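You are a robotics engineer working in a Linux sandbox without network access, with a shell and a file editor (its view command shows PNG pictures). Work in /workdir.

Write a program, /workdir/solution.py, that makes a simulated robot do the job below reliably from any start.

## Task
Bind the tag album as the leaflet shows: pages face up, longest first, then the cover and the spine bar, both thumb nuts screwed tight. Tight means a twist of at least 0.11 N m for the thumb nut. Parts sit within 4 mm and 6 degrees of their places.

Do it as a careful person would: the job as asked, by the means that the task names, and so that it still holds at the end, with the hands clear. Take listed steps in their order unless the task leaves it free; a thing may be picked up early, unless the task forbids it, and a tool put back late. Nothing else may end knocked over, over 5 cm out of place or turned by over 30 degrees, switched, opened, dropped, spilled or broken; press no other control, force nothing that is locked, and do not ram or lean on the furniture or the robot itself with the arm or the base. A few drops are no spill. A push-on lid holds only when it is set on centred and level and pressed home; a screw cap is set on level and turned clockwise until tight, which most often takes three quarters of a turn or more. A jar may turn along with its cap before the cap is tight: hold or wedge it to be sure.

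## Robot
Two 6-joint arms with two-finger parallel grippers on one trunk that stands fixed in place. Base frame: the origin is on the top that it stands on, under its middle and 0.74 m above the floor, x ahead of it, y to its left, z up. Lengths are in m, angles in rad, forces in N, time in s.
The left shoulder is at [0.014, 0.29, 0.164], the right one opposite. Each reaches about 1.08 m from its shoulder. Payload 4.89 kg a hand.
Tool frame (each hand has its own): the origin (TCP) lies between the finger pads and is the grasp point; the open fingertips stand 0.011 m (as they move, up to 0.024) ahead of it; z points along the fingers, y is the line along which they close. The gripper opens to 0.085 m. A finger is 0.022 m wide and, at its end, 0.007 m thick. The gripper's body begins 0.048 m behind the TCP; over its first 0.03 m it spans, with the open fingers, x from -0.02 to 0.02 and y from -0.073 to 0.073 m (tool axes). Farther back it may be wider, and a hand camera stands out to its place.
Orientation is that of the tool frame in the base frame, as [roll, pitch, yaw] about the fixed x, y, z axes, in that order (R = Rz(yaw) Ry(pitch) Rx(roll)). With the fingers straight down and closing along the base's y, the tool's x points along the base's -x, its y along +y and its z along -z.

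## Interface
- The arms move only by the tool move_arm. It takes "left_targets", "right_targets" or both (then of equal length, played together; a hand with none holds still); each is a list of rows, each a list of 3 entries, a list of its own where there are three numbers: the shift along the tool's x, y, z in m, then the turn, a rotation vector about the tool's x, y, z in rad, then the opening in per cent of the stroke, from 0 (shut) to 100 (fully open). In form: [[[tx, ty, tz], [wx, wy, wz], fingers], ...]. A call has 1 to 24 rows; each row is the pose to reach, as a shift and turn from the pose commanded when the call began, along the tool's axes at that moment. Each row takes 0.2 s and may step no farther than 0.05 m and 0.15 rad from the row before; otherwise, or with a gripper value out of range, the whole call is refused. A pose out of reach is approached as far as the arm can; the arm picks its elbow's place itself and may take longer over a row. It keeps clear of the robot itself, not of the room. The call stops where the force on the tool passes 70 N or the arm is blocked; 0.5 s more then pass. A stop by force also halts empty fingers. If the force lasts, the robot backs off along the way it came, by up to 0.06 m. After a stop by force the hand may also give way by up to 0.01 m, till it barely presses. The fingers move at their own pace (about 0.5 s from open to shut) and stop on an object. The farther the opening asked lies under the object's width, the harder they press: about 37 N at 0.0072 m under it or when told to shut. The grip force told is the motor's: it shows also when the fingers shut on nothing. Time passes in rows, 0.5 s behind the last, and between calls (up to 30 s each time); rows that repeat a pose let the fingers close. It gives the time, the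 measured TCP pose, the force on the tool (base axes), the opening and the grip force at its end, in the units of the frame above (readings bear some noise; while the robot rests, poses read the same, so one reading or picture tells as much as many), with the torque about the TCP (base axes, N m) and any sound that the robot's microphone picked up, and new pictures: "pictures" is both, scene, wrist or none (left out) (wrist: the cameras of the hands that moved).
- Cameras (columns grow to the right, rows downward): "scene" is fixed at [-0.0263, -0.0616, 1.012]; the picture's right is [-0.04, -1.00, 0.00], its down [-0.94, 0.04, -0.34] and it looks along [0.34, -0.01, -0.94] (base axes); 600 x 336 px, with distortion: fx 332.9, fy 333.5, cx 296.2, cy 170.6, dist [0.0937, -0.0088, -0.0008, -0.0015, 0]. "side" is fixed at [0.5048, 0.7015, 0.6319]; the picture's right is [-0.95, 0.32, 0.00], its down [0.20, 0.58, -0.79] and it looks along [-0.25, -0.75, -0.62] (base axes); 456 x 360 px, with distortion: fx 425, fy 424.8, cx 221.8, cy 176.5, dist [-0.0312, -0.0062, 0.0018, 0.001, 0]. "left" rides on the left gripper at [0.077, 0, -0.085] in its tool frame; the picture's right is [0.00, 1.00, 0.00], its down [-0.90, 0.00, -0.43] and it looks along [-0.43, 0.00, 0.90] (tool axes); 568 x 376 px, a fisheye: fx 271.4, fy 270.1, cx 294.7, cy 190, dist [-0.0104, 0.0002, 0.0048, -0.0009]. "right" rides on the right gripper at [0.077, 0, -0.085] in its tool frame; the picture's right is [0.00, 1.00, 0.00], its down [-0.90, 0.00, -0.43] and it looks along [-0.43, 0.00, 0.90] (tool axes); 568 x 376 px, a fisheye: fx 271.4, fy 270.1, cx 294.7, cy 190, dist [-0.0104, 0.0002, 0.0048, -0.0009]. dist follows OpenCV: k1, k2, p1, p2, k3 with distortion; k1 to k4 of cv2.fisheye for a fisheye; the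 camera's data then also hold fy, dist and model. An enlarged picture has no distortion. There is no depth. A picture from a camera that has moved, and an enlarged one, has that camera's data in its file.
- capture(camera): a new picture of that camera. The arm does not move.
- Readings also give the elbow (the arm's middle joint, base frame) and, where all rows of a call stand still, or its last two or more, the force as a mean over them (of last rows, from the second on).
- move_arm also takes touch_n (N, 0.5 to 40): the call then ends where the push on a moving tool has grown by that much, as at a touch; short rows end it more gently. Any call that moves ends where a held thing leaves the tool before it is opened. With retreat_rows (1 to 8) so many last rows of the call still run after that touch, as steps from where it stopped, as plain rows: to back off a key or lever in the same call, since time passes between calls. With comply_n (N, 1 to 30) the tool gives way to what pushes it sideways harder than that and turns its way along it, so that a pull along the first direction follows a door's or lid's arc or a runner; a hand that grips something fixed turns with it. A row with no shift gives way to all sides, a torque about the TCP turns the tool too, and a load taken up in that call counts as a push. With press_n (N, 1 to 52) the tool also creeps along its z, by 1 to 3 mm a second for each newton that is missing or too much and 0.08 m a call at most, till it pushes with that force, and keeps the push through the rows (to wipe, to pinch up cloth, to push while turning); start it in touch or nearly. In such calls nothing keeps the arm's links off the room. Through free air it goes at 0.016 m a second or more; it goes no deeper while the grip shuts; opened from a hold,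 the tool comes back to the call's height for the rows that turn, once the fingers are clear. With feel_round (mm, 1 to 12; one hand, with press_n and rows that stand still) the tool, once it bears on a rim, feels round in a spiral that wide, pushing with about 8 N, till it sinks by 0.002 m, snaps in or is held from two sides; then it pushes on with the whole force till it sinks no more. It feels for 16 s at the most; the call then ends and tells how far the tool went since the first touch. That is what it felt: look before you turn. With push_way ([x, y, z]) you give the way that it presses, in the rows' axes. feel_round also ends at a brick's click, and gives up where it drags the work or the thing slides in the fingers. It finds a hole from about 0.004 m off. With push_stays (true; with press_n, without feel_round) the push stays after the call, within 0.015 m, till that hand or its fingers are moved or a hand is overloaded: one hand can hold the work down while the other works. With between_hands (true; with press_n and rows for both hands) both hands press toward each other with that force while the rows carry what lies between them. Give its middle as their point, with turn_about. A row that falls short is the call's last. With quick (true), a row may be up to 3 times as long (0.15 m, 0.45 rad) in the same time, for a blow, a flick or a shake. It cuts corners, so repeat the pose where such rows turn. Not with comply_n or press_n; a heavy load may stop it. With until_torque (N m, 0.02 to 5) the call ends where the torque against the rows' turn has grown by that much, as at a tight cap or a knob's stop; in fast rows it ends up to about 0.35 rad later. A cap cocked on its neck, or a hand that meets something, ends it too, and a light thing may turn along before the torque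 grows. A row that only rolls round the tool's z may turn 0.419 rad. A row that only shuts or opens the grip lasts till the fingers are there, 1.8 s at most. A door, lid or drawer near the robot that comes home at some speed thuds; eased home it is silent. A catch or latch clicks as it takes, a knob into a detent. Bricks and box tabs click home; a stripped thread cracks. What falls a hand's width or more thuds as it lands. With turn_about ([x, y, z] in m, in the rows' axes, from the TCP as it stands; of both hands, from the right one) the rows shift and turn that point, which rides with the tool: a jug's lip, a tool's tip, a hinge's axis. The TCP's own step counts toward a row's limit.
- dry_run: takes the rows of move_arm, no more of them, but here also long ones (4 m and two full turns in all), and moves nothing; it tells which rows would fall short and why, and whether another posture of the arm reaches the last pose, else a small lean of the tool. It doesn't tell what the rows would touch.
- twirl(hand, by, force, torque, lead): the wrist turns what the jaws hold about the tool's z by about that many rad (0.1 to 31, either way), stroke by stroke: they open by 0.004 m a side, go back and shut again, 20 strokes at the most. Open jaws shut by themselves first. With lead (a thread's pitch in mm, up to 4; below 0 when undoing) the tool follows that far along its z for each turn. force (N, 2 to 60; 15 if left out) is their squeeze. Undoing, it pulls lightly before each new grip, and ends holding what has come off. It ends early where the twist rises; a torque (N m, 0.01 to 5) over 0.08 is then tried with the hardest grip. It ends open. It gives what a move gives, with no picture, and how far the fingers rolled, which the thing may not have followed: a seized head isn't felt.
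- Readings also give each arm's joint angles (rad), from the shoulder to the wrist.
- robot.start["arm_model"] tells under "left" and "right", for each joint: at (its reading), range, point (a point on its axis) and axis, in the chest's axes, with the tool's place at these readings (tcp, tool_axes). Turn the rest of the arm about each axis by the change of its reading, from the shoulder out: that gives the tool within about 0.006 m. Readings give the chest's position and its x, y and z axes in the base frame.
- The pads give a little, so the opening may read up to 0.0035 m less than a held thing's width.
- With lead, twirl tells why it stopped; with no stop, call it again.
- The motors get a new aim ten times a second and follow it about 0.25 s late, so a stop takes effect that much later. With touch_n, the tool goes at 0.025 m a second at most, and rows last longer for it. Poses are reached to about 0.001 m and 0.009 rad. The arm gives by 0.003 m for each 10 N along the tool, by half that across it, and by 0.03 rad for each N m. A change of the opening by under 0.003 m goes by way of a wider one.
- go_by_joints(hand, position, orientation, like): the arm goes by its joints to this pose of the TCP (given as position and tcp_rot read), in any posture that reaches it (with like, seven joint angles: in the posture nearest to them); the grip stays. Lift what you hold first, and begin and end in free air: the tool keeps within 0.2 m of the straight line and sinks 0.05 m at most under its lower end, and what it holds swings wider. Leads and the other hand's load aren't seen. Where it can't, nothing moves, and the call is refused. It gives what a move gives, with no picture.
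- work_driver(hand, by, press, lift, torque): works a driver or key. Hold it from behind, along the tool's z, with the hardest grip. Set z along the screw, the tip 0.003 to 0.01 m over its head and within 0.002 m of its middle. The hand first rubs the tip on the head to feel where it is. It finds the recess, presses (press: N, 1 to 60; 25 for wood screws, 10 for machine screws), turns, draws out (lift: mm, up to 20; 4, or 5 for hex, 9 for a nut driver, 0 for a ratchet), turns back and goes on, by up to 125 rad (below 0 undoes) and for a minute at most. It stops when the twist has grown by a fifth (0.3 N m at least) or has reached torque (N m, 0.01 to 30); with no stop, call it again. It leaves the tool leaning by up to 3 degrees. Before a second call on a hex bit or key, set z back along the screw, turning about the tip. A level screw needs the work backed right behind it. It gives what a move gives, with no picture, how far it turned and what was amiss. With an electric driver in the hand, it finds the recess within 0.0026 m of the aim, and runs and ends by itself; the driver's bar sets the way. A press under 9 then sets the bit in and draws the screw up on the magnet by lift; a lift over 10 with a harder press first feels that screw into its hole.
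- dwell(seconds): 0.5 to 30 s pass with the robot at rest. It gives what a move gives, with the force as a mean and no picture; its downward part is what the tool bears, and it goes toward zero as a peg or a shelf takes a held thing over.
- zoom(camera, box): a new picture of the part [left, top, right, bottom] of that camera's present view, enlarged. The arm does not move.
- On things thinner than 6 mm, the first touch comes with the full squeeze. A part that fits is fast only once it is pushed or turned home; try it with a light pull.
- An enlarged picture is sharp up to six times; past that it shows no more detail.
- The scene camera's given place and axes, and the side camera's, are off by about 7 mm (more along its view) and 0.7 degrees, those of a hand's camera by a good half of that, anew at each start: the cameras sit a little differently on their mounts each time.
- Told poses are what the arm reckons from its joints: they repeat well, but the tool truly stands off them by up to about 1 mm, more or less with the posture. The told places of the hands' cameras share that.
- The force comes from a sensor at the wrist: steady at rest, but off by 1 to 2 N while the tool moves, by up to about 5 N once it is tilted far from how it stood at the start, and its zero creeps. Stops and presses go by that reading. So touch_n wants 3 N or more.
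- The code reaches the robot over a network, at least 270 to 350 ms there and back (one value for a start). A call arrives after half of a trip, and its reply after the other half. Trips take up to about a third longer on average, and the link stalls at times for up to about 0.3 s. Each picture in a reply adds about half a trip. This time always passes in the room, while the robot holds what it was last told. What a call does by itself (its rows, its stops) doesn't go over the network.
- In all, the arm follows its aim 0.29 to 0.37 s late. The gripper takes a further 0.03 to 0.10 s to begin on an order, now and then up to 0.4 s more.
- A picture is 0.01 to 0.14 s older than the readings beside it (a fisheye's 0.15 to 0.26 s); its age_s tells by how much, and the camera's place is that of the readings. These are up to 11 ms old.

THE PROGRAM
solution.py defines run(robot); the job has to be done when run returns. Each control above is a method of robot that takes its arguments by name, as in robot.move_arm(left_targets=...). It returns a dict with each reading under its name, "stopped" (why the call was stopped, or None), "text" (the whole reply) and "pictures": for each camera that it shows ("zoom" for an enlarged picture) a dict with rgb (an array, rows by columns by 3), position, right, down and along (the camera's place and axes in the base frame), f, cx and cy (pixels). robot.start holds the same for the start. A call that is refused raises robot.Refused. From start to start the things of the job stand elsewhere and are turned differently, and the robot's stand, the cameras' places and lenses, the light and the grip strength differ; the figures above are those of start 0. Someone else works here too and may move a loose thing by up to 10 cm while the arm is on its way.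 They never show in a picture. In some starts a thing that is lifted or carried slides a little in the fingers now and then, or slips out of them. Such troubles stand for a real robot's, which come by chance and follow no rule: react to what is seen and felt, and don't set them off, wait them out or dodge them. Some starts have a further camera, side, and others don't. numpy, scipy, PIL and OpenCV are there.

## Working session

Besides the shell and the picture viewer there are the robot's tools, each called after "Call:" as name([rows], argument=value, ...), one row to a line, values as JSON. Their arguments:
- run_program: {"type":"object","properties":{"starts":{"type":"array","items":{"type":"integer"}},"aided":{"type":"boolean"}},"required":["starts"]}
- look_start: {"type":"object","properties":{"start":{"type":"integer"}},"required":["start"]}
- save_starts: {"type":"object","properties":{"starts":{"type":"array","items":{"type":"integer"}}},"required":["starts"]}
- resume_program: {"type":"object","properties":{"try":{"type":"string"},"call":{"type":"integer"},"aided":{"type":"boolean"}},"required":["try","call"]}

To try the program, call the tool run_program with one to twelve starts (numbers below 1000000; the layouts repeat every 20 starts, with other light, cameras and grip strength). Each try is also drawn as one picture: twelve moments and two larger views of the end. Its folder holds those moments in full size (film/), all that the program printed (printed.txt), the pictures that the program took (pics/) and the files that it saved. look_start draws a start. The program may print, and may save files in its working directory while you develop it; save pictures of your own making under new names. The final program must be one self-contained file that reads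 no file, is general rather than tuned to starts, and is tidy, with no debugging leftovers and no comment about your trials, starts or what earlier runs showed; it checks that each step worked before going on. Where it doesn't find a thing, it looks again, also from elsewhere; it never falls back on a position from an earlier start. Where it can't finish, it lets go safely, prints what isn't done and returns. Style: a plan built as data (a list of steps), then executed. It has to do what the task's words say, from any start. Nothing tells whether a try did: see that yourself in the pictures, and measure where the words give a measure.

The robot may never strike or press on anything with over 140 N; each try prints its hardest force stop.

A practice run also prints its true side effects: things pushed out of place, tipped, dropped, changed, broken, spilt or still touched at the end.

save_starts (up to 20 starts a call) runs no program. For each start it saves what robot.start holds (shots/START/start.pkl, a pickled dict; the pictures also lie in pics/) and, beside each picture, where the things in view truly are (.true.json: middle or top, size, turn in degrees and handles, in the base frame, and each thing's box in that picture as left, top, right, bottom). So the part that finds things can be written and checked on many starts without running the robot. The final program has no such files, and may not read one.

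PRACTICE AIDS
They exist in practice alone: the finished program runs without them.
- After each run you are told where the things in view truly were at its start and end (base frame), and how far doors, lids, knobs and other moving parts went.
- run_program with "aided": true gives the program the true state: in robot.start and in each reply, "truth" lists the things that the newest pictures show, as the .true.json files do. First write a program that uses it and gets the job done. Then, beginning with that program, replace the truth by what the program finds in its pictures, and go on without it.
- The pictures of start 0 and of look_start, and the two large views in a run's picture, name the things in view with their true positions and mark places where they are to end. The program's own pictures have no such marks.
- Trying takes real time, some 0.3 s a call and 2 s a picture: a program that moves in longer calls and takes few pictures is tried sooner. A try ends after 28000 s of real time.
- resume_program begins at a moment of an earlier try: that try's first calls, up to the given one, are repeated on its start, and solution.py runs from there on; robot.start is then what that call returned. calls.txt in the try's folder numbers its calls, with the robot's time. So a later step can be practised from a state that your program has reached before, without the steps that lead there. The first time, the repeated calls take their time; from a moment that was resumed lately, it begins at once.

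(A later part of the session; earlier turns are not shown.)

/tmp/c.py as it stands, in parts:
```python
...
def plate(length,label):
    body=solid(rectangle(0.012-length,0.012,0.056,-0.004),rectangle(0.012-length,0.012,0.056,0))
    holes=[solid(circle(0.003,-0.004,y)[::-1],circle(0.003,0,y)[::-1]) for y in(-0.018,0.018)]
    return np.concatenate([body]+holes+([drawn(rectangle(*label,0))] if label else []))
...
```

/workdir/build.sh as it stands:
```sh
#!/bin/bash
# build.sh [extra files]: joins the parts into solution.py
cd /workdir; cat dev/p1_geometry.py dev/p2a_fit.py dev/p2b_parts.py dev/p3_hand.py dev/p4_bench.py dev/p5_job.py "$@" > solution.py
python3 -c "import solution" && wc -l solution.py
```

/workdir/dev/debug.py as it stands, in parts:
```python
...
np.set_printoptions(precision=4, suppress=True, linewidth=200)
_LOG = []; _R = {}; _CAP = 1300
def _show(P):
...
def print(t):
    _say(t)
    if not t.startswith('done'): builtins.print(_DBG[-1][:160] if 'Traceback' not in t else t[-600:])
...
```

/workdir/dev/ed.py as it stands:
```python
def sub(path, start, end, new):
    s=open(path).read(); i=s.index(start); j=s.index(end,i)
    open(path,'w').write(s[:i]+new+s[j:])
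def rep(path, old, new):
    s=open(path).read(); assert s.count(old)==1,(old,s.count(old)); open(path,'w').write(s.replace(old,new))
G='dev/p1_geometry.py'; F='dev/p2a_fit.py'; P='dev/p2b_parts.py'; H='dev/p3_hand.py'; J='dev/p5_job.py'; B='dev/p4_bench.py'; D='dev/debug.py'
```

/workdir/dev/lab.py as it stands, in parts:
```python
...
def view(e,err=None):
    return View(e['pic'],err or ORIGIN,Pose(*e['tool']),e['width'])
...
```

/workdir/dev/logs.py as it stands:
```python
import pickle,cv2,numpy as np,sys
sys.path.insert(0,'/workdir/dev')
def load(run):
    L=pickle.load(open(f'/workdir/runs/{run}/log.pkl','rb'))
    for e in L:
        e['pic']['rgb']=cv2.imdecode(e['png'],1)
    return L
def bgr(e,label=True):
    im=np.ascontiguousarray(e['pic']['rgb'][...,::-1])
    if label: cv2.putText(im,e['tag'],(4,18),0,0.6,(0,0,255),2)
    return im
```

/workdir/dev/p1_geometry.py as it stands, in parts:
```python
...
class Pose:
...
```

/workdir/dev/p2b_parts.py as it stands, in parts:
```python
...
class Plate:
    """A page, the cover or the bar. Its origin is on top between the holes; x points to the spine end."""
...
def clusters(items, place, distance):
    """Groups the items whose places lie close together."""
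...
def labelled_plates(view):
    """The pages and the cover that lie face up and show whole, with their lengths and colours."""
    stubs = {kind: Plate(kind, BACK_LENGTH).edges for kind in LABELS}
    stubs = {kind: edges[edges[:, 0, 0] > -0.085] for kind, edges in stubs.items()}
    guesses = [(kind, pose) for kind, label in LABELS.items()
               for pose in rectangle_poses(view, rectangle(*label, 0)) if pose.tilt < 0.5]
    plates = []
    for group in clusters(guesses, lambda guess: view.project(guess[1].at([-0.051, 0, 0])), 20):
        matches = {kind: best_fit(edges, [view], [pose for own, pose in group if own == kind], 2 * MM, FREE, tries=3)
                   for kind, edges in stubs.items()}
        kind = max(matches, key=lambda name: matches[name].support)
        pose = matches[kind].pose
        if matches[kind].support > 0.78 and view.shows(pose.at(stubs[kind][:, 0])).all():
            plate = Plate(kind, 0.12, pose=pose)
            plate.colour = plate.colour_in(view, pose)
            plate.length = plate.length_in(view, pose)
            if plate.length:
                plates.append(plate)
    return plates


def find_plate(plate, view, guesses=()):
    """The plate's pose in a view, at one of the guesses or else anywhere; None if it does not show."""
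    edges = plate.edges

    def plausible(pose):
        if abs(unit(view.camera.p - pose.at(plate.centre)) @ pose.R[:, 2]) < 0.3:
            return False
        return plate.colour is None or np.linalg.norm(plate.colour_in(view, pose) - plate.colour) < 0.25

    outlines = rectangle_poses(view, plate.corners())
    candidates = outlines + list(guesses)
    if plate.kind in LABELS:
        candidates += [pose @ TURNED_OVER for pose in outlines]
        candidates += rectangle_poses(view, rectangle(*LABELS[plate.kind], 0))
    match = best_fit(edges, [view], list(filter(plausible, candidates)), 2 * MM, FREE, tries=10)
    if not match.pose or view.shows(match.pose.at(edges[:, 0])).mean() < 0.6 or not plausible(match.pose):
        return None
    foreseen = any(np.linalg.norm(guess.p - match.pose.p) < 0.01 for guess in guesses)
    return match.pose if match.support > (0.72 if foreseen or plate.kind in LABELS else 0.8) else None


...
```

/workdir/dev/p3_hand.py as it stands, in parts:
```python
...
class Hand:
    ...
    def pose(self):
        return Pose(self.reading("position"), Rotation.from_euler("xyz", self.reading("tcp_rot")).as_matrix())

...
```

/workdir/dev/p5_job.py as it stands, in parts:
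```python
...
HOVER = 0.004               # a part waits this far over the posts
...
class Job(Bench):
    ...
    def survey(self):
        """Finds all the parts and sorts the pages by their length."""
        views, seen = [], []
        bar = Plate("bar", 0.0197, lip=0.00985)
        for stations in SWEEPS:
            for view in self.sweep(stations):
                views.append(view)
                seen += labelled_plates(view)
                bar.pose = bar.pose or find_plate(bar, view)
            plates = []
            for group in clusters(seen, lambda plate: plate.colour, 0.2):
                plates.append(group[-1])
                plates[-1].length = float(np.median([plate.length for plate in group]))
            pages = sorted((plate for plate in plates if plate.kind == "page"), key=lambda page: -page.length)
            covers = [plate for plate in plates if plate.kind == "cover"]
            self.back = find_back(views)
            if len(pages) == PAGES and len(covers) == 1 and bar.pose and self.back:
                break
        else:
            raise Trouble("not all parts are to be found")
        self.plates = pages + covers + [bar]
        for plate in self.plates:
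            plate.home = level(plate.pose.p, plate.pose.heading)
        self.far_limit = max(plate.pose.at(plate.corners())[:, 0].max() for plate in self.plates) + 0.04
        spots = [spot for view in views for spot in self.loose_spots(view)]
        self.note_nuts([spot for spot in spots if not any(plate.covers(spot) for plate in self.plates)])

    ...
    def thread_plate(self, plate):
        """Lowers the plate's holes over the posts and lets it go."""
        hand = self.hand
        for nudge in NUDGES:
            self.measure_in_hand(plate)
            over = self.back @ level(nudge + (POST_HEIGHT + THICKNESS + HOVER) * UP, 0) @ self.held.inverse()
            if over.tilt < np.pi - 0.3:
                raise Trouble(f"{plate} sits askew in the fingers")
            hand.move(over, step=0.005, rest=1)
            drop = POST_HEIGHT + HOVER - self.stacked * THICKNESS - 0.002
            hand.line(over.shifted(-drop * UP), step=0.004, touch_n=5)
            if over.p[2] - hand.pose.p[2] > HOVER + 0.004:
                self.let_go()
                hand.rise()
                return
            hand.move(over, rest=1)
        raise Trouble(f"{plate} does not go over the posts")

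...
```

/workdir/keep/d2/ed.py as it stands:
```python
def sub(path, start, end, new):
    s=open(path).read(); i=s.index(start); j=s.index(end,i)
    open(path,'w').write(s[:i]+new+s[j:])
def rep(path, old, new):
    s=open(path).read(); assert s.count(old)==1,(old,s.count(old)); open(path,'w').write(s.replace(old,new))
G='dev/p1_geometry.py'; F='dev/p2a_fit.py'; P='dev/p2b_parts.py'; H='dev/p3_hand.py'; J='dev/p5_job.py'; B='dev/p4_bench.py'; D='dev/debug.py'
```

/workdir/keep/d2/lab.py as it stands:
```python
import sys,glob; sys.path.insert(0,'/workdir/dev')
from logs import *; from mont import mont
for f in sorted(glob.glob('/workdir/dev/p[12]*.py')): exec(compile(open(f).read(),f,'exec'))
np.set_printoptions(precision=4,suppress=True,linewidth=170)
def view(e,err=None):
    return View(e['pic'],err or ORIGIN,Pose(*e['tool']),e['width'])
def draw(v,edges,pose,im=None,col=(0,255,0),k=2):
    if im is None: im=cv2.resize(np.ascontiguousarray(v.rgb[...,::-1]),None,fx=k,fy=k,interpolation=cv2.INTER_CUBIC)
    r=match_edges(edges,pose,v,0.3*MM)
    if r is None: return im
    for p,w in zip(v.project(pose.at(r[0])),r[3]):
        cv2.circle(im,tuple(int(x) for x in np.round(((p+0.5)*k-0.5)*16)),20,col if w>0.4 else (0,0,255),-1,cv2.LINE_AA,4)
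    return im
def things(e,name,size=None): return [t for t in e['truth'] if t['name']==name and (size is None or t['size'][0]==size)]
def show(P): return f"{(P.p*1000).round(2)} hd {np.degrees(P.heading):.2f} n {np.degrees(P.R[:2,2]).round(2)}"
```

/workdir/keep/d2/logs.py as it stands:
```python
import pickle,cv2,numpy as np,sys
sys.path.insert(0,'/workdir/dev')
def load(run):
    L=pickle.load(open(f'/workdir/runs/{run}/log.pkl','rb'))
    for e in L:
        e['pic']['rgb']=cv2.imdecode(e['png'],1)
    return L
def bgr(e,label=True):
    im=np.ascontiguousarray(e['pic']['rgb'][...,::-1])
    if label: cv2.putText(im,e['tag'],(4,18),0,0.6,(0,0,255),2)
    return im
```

```bash
cd /workdir && python3 - <<'E'
exec(open('dev/ed.py').read())
rep(P,'''def find_plate(plate, view, guesses=()):''','''def distinct_plates(sightings):
    """One plate for all sightings at one place; of two places with one colour and length, the later counts."""
    plates = [Plate(group[-1].kind, float(np.median([plate.length for plate in group])), pose=group[-1].pose,
                    colour=np.median([plate.colour for plate in group], axis=0))
              for group in clusters(sightings, lambda plate: plate.pose.p, 0.03)]
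    return [group[-1] for group in clusters(plates, lambda plate: np.r_[plate.colour, 40 * plate.length], 0.3)]


def find_plate(plate, view, guesses=()):''')
sub(J,'''            plates = []
            for group in clusters(seen''','''            pages = sorted(''','''            plates = distinct_plates(seen)
''')
rep(J,'''if over.p[2] - hand.pose.p[2] > HOVER + 0.004:''','''if over.p[2] - hand.pose.p[2] > HOVER + (0.002 if plate.kind == "bar" else 0.004):''')
E
cat > /tmp/t14.py <<'E'
exec(open('dev/lab.py').read())
import sys,os,re
for run in sys.argv[1:]:
    L=load(run)
    S=[e for e in L if 'survey/sweep' in e['tag'] or ('survey' in e['tag'] and 'sweep' in e['tag'])]
    seen=[]
    for e in S[:4]: seen+=labelled_plates(view(e,Pose(*e['err'])))
    ps=sorted(distinct_plates(seen),key=lambda p:-p.length)
    print(run,len(S),[(p.kind[0],round(p.length*1000)) for p in ps], 'spread', [round(float(max(np.linalg.norm(s.colour-p.colour) for s in seen if np.linalg.norm(s.pose.p-p.pose.p)<0.03)),2) for p in ps],flush=True)
E
(python3 /tmp/t14.py $(cd runs; ls -d 025_*) > /tmp/a.txt 2>&1 &) ; python3 /tmp/t14.py $(cd runs; ls -d 022_*); sleep 45; cat /tmp/a.txt
```

```text
022_start0 4 [('p', 161), ('p', 149), ('p', 139), ('p', 130), ('p', 120), ('p', 110), ('c', 100)] spread [0.0, 0.01, 0.0, 0.0, 0.01, 0.0, 0.01]
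022_start12 4 [('p', 158), ('p', 148), ('p', 140), ('p', 128), ('p', 119), ('p', 110), ('c', 99)] spread [0.02, 0.0, 0.0, 0.0, 0.02, 0.0, 0.0]
022_start15 4 [('p', 161), ('p', 149), ('p', 139), ('p', 129), ('p', 120), ('p', 110), ('c', 99)] spread [0.0, 0.0, 0.02, 0.0, 0.05, 0.01, 0.01]
022_start16 4 [('p', 159), ('p', 149), ('p', 140), ('p', 130), ('p', 119), ('p', 110), ('c', 100)] spread [0.06, 0.0, 0.0, 0.0, 0.11, 0.0, 0.0]
022_start3 4 [('p', 158), ('p', 148), ('p', 140), ('p', 129), ('p', 119), ('p', 109), ('c', 99)] spread [0.01, 0.0, 0.0, 0.0, 0.01, 0.0, 0.0]
022_start4 110 [('p', 159), ('p', 149), ('p', 140), ('p', 129), ('p', 119), ('p', 110), ('c', 99)] spread [0.01, 0.0, 0.0, 0.0, 0.02, 0.0, 0.0]
022_start5 4 [('p', 160), ('p', 150), ('p', 139), ('p', 129), ('p', 120), ('p', 110), ('c', 99)] spread [0.01, 0.0, 0.0, 0.0, 0.01, 0.0, 0.0]
022_start6 4 [('p', 160), ('p', 149), ('p', 141), ('p', 130), ('p', 119), ('p', 110), ('c', 100)] spread [0.01, 0.0, 0.0, 0.0, 0.02, 0.0, 0.0]
022_start7 4 [('p', 159), ('p', 149), ('p', 140), ('p', 130), ('p', 120), ('p', 110), ('c', 99)] spread [0.01, 0.0, 0.0, 0.0, 0.02, 0.0, 0.0]
022_start9 4 [('p', 160), ('p', 149), ('p', 140), ('p', 130), ('p', 120), ('p', 110), ('c', 99)] spread [0.0, 0.01, 0.01, 0.0, 0.02, 0.01, 0.01]
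025_start34 4 [('p', 160), ('p', 150), ('p', 140), ('p', 129), ('p', 120), ('p', 110), ('c', 99)] spread [0.01, 0.0, 0.0, 0.0, 0.03, 0.0, 0.0]
025_start42 4 [('p', 160), ('p', 149), ('p', 140), ('p', 130), ('p', 119), ('p', 110), ('c', 99)] spread [0.01, 0.01, 0.0, 0.0, 0.01, 0.01, 0.0]
025_start45 4 [('p', 159), ('p', 149), ('p', 139), ('p', 129), ('p', 119), ('p', 110), ('c', 99)] spread [0.02, 0.0, 0.0, 0.0, 0.18, 0.0, 0.0]
025_start47 4 [('p', 159), ('p', 148), ('p', 140), ('p', 129), ('p', 119), ('p', 110), ('c', 99)] spread [0.01, 0.0, 0.0, 0.0, 0.01, 0.0, 0.0]
025_start49 4 [('p', 161), ('p', 149), ('p', 140), ('p', 130), ('p', 119), ('p', 110), ('c', 99)] spread [0.0, 0.01, 0.0, 0.0, 0.01, 0.0, 0.01]
025_start52 4 [('p', 159), ('p', 149), ('p', 140), ('p', 129), ('p', 120), ('p', 110), ('c', 99)] spread [0.03, 0.0, 0.0, 0.0, 0.02, 0.0, 0.0]
025_start55 37 [('p', 161), ('p', 149), ('p', 139), ('p', 130), ('p', 120), ('p', 109), ('c', 100)] spread [0.0, 0.0, 0.01, 0.0, 0.18, 0.0, 0.01]
025_start56 4 [('p', 159), ('p', 150), ('p', 140), ('p', 129), ('p', 120), ('p', 110), ('c', 99)] spread [0.01, 0.0, 0.0, 0.0, 0.02, 0.0, 0.0]
025_start57 4 [('p', 159), ('p', 148), ('p', 139), ('p', 130), ('p', 119), ('p', 110), ('c', 99)] spread [0.01, 0.01, 0.0, 0.01, 0.01, 0.0, 0.0]
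025_start60 4 [('p', 160), ('p', 149), ('p', 140), ('p', 131), ('p', 120), ('p', 110), ('c', 100)] spread [0.0, 0.01, 0.0, 0.0, 0.01, 0.01, 0.01]
025_start63 4 [('p', 160), ('p', 150), ('p', 140), ('p', 130), ('p', 120), ('p', 110), ('c', 100)] spread [0.01, 0.0, 0.0, 0.0, 0.01, 0.0, 0.0]
025_start66 4 [('p', 159), ('p', 149), ('p', 140), ('p', 129), ('p', 119), ('p', 110), ('c', 99)] spread [0.01, 0.0, 0.0, 0.0, 0.01, 0.0, 0.0]
```

```bash
cd /workdir && grep -n "spine\|the bar\|STOP\|let_go\|feel_top" runs/025_start56/dbg.txt | sed -n '/the bar/,$p' | head -90 | cut -c1-220
```

```text
4:[48s #33] pic7 the bar None sup 0.14 
5:[52s #36] pic8 the bar [244.7 147.1  20.2] hd 0.0 tilt 1.5 sup 0.93 err [-0.3  2.1 -0.8] true yaw 0.0 tilt 0
19:[142s #97] STOP move_arm stopped in row 8 (left hand): TOUCH li [0.325  0.102  0.0528] w 0.0559
20:[144s #98] let_go tcp [324.9 102.   52.8] hd 90.2 tilt 179.7 held [68.  -0.6  9.7] hd 0.1 tilt 179.9
30:[182s #119] STOP move_arm stopped in row 10 (right hand): TOUCH  [0.3255 0.1065 0.0378] w 0.0559
31:[183s #120] let_go tcp [325.5 106.5  37.9] hd 90.2 tilt 178.7 held [62.6 -0.8  9.1] hd 0.0 tilt 178.7
39:[210s #136] STOP move_arm stopped in row 9 (right hand): TOUCH l [0.3245 0.1116 0.0406] w 0.0559
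40:[211s #137] let_go tcp [324.5 111.6  40.6] hd 90.1 tilt 178.0 held [58.6 -0.1  8.1] hd 0.2 tilt 178.1
48:[236s #153] STOP move_arm stopped in row 8 (right hand): TOUCH l [0.3253 0.1177 0.0452] w 0.0559
49:[238s #154] let_go tcp [325.3 117.7  45.2] hd 89.8 tilt 180.0 held [52.4 -0.7  9.4] hd -0.1 tilt 179.9
57:[263s #170] STOP move_arm stopped in row 7 (right hand): TOUCH l [0.3258 0.1212 0.0493] w 0.0559
58:[265s #171] let_go tcp [325.7 121.2  49.4] hd 90.3 tilt 180.0 held [48.  -0.7  9.3] hd 0.2 tilt 179.8
66:[290s #187] STOP move_arm stopped in row 6 (right hand): TOUCH l [0.3254 0.1266 0.0531] w 0.0559
67:[292s #188] let_go tcp [325.4 126.6  53.1] hd 90.2 tilt 179.9 held [43.3 -0.6  9. ] hd 0.2 tilt 179.8
75:[315s #204] STOP move_arm stopped in row 5 (right hand): TOUCH l [0.3257 0.1316 0.0578] w 0.0559
76:[317s #205] let_go tcp [325.7 131.6  57.9] hd 89.8 tilt 179.2 held [37.9 -0.6  9. ] hd 0.0 tilt 179.1
80:[325s #211] pic46 the bar [244.4 145.8  20.3] hd 180.0 tilt 1.4 sup 0.96 err [-0.7  0.8 -0.7] true yaw 0.0 tilt 0
83:[338s #219] pic47 the bar None sup 0.77 
84:[343s #221] STOP move_arm stopped in row 4 (right hand): TOUCH l [0.3256 0.1689 0.0622] w 0.0559
85:[344s #223] pic48 the bar [324.8 167.8  59.5] hd 89.8 tilt 0.6 sup 0.87 err [-1.2 -0.2 -1.5] true yaw -90.0 tilt 1
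86:[348s #225] STOP move_arm stopped in row 4 (right hand): TOUCH l [0.3259 0.169  0.062 ] w 0.0559
87:[350s #227] pic49 the bar [324.4 167.3  60.8] hd 89.4 tilt 3.4 sup 0.87 err [-0.6  0.2 -1.2] true yaw -91.0 tilt 2
88:[354s #229] STOP move_arm stopped in row 4 (right hand): TOUCH l [0.3254 0.1702 0.0644] w 0.0559
89:[356s #231] pic50 the bar [325.4 169.2  61.3] hd 90.2 tilt 0.5 sup 0.84 err [-0.6 -0.8 -0.7] true yaw -90.0 tilt 1
90:[360s #233] STOP move_arm stopped in row 4 (right hand): TOUCH l [0.3249 0.1692 0.0626] w 0.0559
91:[361s #235] pic51 the bar [322.7 167.8  60. ] hd 89.8 tilt 0.7 sup 0.87 err [-1.3 -0.2 -1. ] true yaw -90.0 tilt 2
92:[365s #237] STOP move_arm stopped in row 4 (right hand): TOUCH l [0.3266 0.1695 0.0647] w 0.0559
93:[367s #239] pic52 the bar [325.6 168.5  61.3] hd 89.4 tilt 0.8 sup 0.86 err [-0.4 -0.5 -1.7] true yaw -91.0 tilt 1
94:[371s #241] STOP move_arm stopped in row 3 (right hand): TOUCH l [0.3261 0.1674 0.0657] w 0.0559
95:[372s #243] pic53 the bar [324.6 166.7  60.7] hd 89.5 tilt 3.1 sup 0.87 err [-0.4  0.5 -1.3] true yaw -91.0 tilt 1
96:[376s #245] STOP move_arm stopped in row 4 (right hand): TOUCH l [0.3254 0.1705 0.0646] w 0.0559
97:[378s #246] trouble (put the spine bar on): the bar does not go over the posts
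99:[392s #251] STOP move_arm stopped in row 13 (right hand): TOUCH  [0.2449 0.1468 0.0293] w 0.0559
100:[394s #252] let_go tcp [244.9 146.8  29.2] hd -0.3 tilt 177.9 held [ 0.1 -0.6  7.4] hd -0.1 tilt 177.9
103:[413s #262] pic55 the bar [243.3 148.   20.5] hd -0.6 tilt 1.5 sup 0.95 err [-0.7  1.  -0.5] true yaw 179.0 tilt 0
106:[426s #270] pic56 the bar None sup 0.73 
107:[431s #272] STOP move_arm stopped in row 4 (right hand): TOUCH l [0.3266 0.1692 0.0616] w 0.0559
108:[432s #274] pic57 the bar [324.3 168.1  60. ] hd 90.2 tilt 0.3 sup 0.87 err [-0.7 -0.9 -1. ] true yaw 90.0 tilt 1
109:[437s #276] STOP move_arm stopped in row 4 (right hand): TOUCH l [0.3259 0.1683 0.0627] w 0.0559
110:[438s #278] pic58 the bar [324.2 167.9  61.2] hd 90.7 tilt 1.2 sup 0.79 err [-0.8 -0.1 -0.8] true yaw 90.0 tilt 1
111:[442s #280] STOP move_arm stopped in row 4 (right hand): TOUCH l [0.3268 0.1695 0.0622] w 0.0559
112:[444s #282] pic59 the bar [324.1 168.7  60.6] hd -90.0 tilt 0.8 sup 0.88 err [-0.9 -0.3 -1.4] true yaw 90.0 tilt 1
113:[448s #284] STOP move_arm stopped in row 4 (right hand): TOUCH l [0.3251 0.1691 0.0627] w 0.0559
114:[450s #286] pic60 the bar [324.  168.5  60.1] hd 90.1 tilt 0.4 sup 0.87 err [-1.1 -0.5 -0.9] true yaw 90.0 tilt 1
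115:[454s #288] STOP move_arm stopped in row 4 (right hand): TOUCH l [0.3266 0.1689 0.0646] w 0.0559
116:[455s #290] pic61 the bar [325.4 168.2  61. ] hd 89.6 tilt 0.8 sup 0.87 err [-0.7  0.2 -1. ] true yaw 90.0 tilt 1
117:[459s #292] STOP move_arm stopped in row 4 (right hand): TOUCH l [0.3263 0.1677 0.0646] w 0.0559
118:[461s #294] pic62 the bar [324.9 166.5  60.7] hd 90.0 tilt 2.7 sup 0.86 err [-1.1  0.4 -1.3] true yaw 90.0 tilt 1
119:[465s #296] STOP move_arm stopped in row 3 (right hand): TOUCH l [0.3259 0.1706 0.0655] w 0.0559
120:[466s #297] trouble (put the spine bar on): the bar does not go over the posts
122:[481s #302] STOP move_arm stopped in row 13 (right hand): TOUCH  [0.2444 0.1461 0.0299] w 0.0559
123:[482s #303] let_go tcp [244.4 146.1  29.9] hd 0.0 tilt 177.2 held [ 0.4 -0.7  7.9] hd 0.0 tilt 177.2
126:[502s #313] pic64 the bar [243.1 147.8  20.6] hd 0.0 tilt 1.3 sup 0.96 err [-0.9  0.8 -0.4] true yaw 0.0 tilt 0
129:[515s #321] pic65 the bar [324.1 168.   69.1] hd 89.7 tilt 1.5 sup 0.88 err [-0.8 -0.  -0.9] true yaw -90.0 tilt 2
130:[520s #323] STOP move_arm stopped in row 4 (right hand): TOUCH l [0.3259 0.1677 0.0616] w 0.0559
131:[521s #324] let_go tcp [326.  167.5  61.3] hd 89.9 tilt 178.1 held [ 1.5 -0.9  8. ] hd 0.3 tilt 178.2
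133:[524s #327] pic66 the bar [324.6 168.8  44.5] hd 90.0 tilt 3.8 sup 0.87 err [-0.3  0.7 -1.5] true yaw -90.0 tilt 0
134:[530s #329] STOP move_arm stopped in row 12 (right hand): TOUCH  [0.3249 0.1688 0.0701] w 0.0052
135:[532s #330] feel_top 0.0701
136:[536s #332] STOP move_arm stopped in row 12 (right hand): TOUCH  [0.3248 0.1445 0.0661] w 0.0052
137:[538s #333] feel_top 0.0661
138:[538s #333] done: put the spine bar on
155:[586s #368] STOP move_arm stopped in row 4 (right hand): TOUCH l [0.3444 0.1696 0.0818] w 0.0178
156:[590s #370] STOP move_arm stopped in row 4 (right hand): TOUCH l [0.3439 0.1684 0.0784] w 0.0178
158:[591s #371] let_go tcp [345.  168.4  78.3] hd 89.9 tilt 179.8 held [ 0.1 -0.6 21. ] hd 44.5 tilt 178.8
168:[784s #403] STOP twirl the twist at the wrist rose to the torque asked for [0.3425 0.1685 0.0726] w 0.0281
181:[833s #436] STOP move_arm stopped in row 5 (right hand): TOUCH l [0.3071 0.1701 0.0794] w 0.0181
182:[835s #437] let_go tcp [307.3 170.6  80.3] hd 89.9 tilt 179.8 held [-0.2 -0.4 20.6] hd 104.7 tilt 178.5
192:[1028s #469] STOP twirl the twist at the wrist rose to the torque asked for [0.306  0.1682 0.0731] w 0.0274
```

```bash
cd /workdir && awk 'length>120' dev/p*.py; sed -i 's/_CAP = 1300/_CAP = 2600/' dev/debug.py; ./build.sh && python3 -m pyflakes solution.py 2>/dev/null; grep -n "def survey" -A24 solution.py; mkdir -p keep/d5 && cp dev/p*.py keep/d5/ && cp solution.py keep/solution_026.py
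```

```text
1644 solution.py
1211:    def survey(self):
1212-        """Finds all the parts and sorts the pages by their length."""
1213-        views, seen = [], []
1214-        bar = Plate("bar", 0.0197, lip=0.00985)
1215-        for stations in SWEEPS:
1216-            for view in self.sweep(stations):
1217-                views.append(view)
1218-                seen += labelled_plates(view)
1219-                bar.pose = bar.pose or find_plate(bar, view)
1220-            plates = distinct_plates(seen)
1221-            pages = sorted((plate for plate in plates if plate.kind == "page"), key=lambda page: -page.length)
1222-            covers = [plate for plate in plates if plate.kind == "cover"]
1223-            self.back = find_back(views)
1224-            if len(pages) == PAGES and len(covers) == 1 and bar.pose and self.back:
1225-                break
1226-        else:
1227-            raise Trouble("not all parts are to be found")
1228-        self.plates = pages + covers + [bar]
1229-        for plate in self.plates:
1230-            plate.home = level(plate.pose.p, plate.pose.heading)
1231-        self.far_limit = max(plate.pose.at(plate.corners())[:, 0].max() for plate in self.plates) + 0.04
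1232-        spots = [spot for view in views for spot in self.loose_spots(view)]
1233-        self.note_nuts([spot for spot in spots if not any(plate.covers(spot) for plate in self.plates)])
1234-
1235-    def measure_back(self):
```

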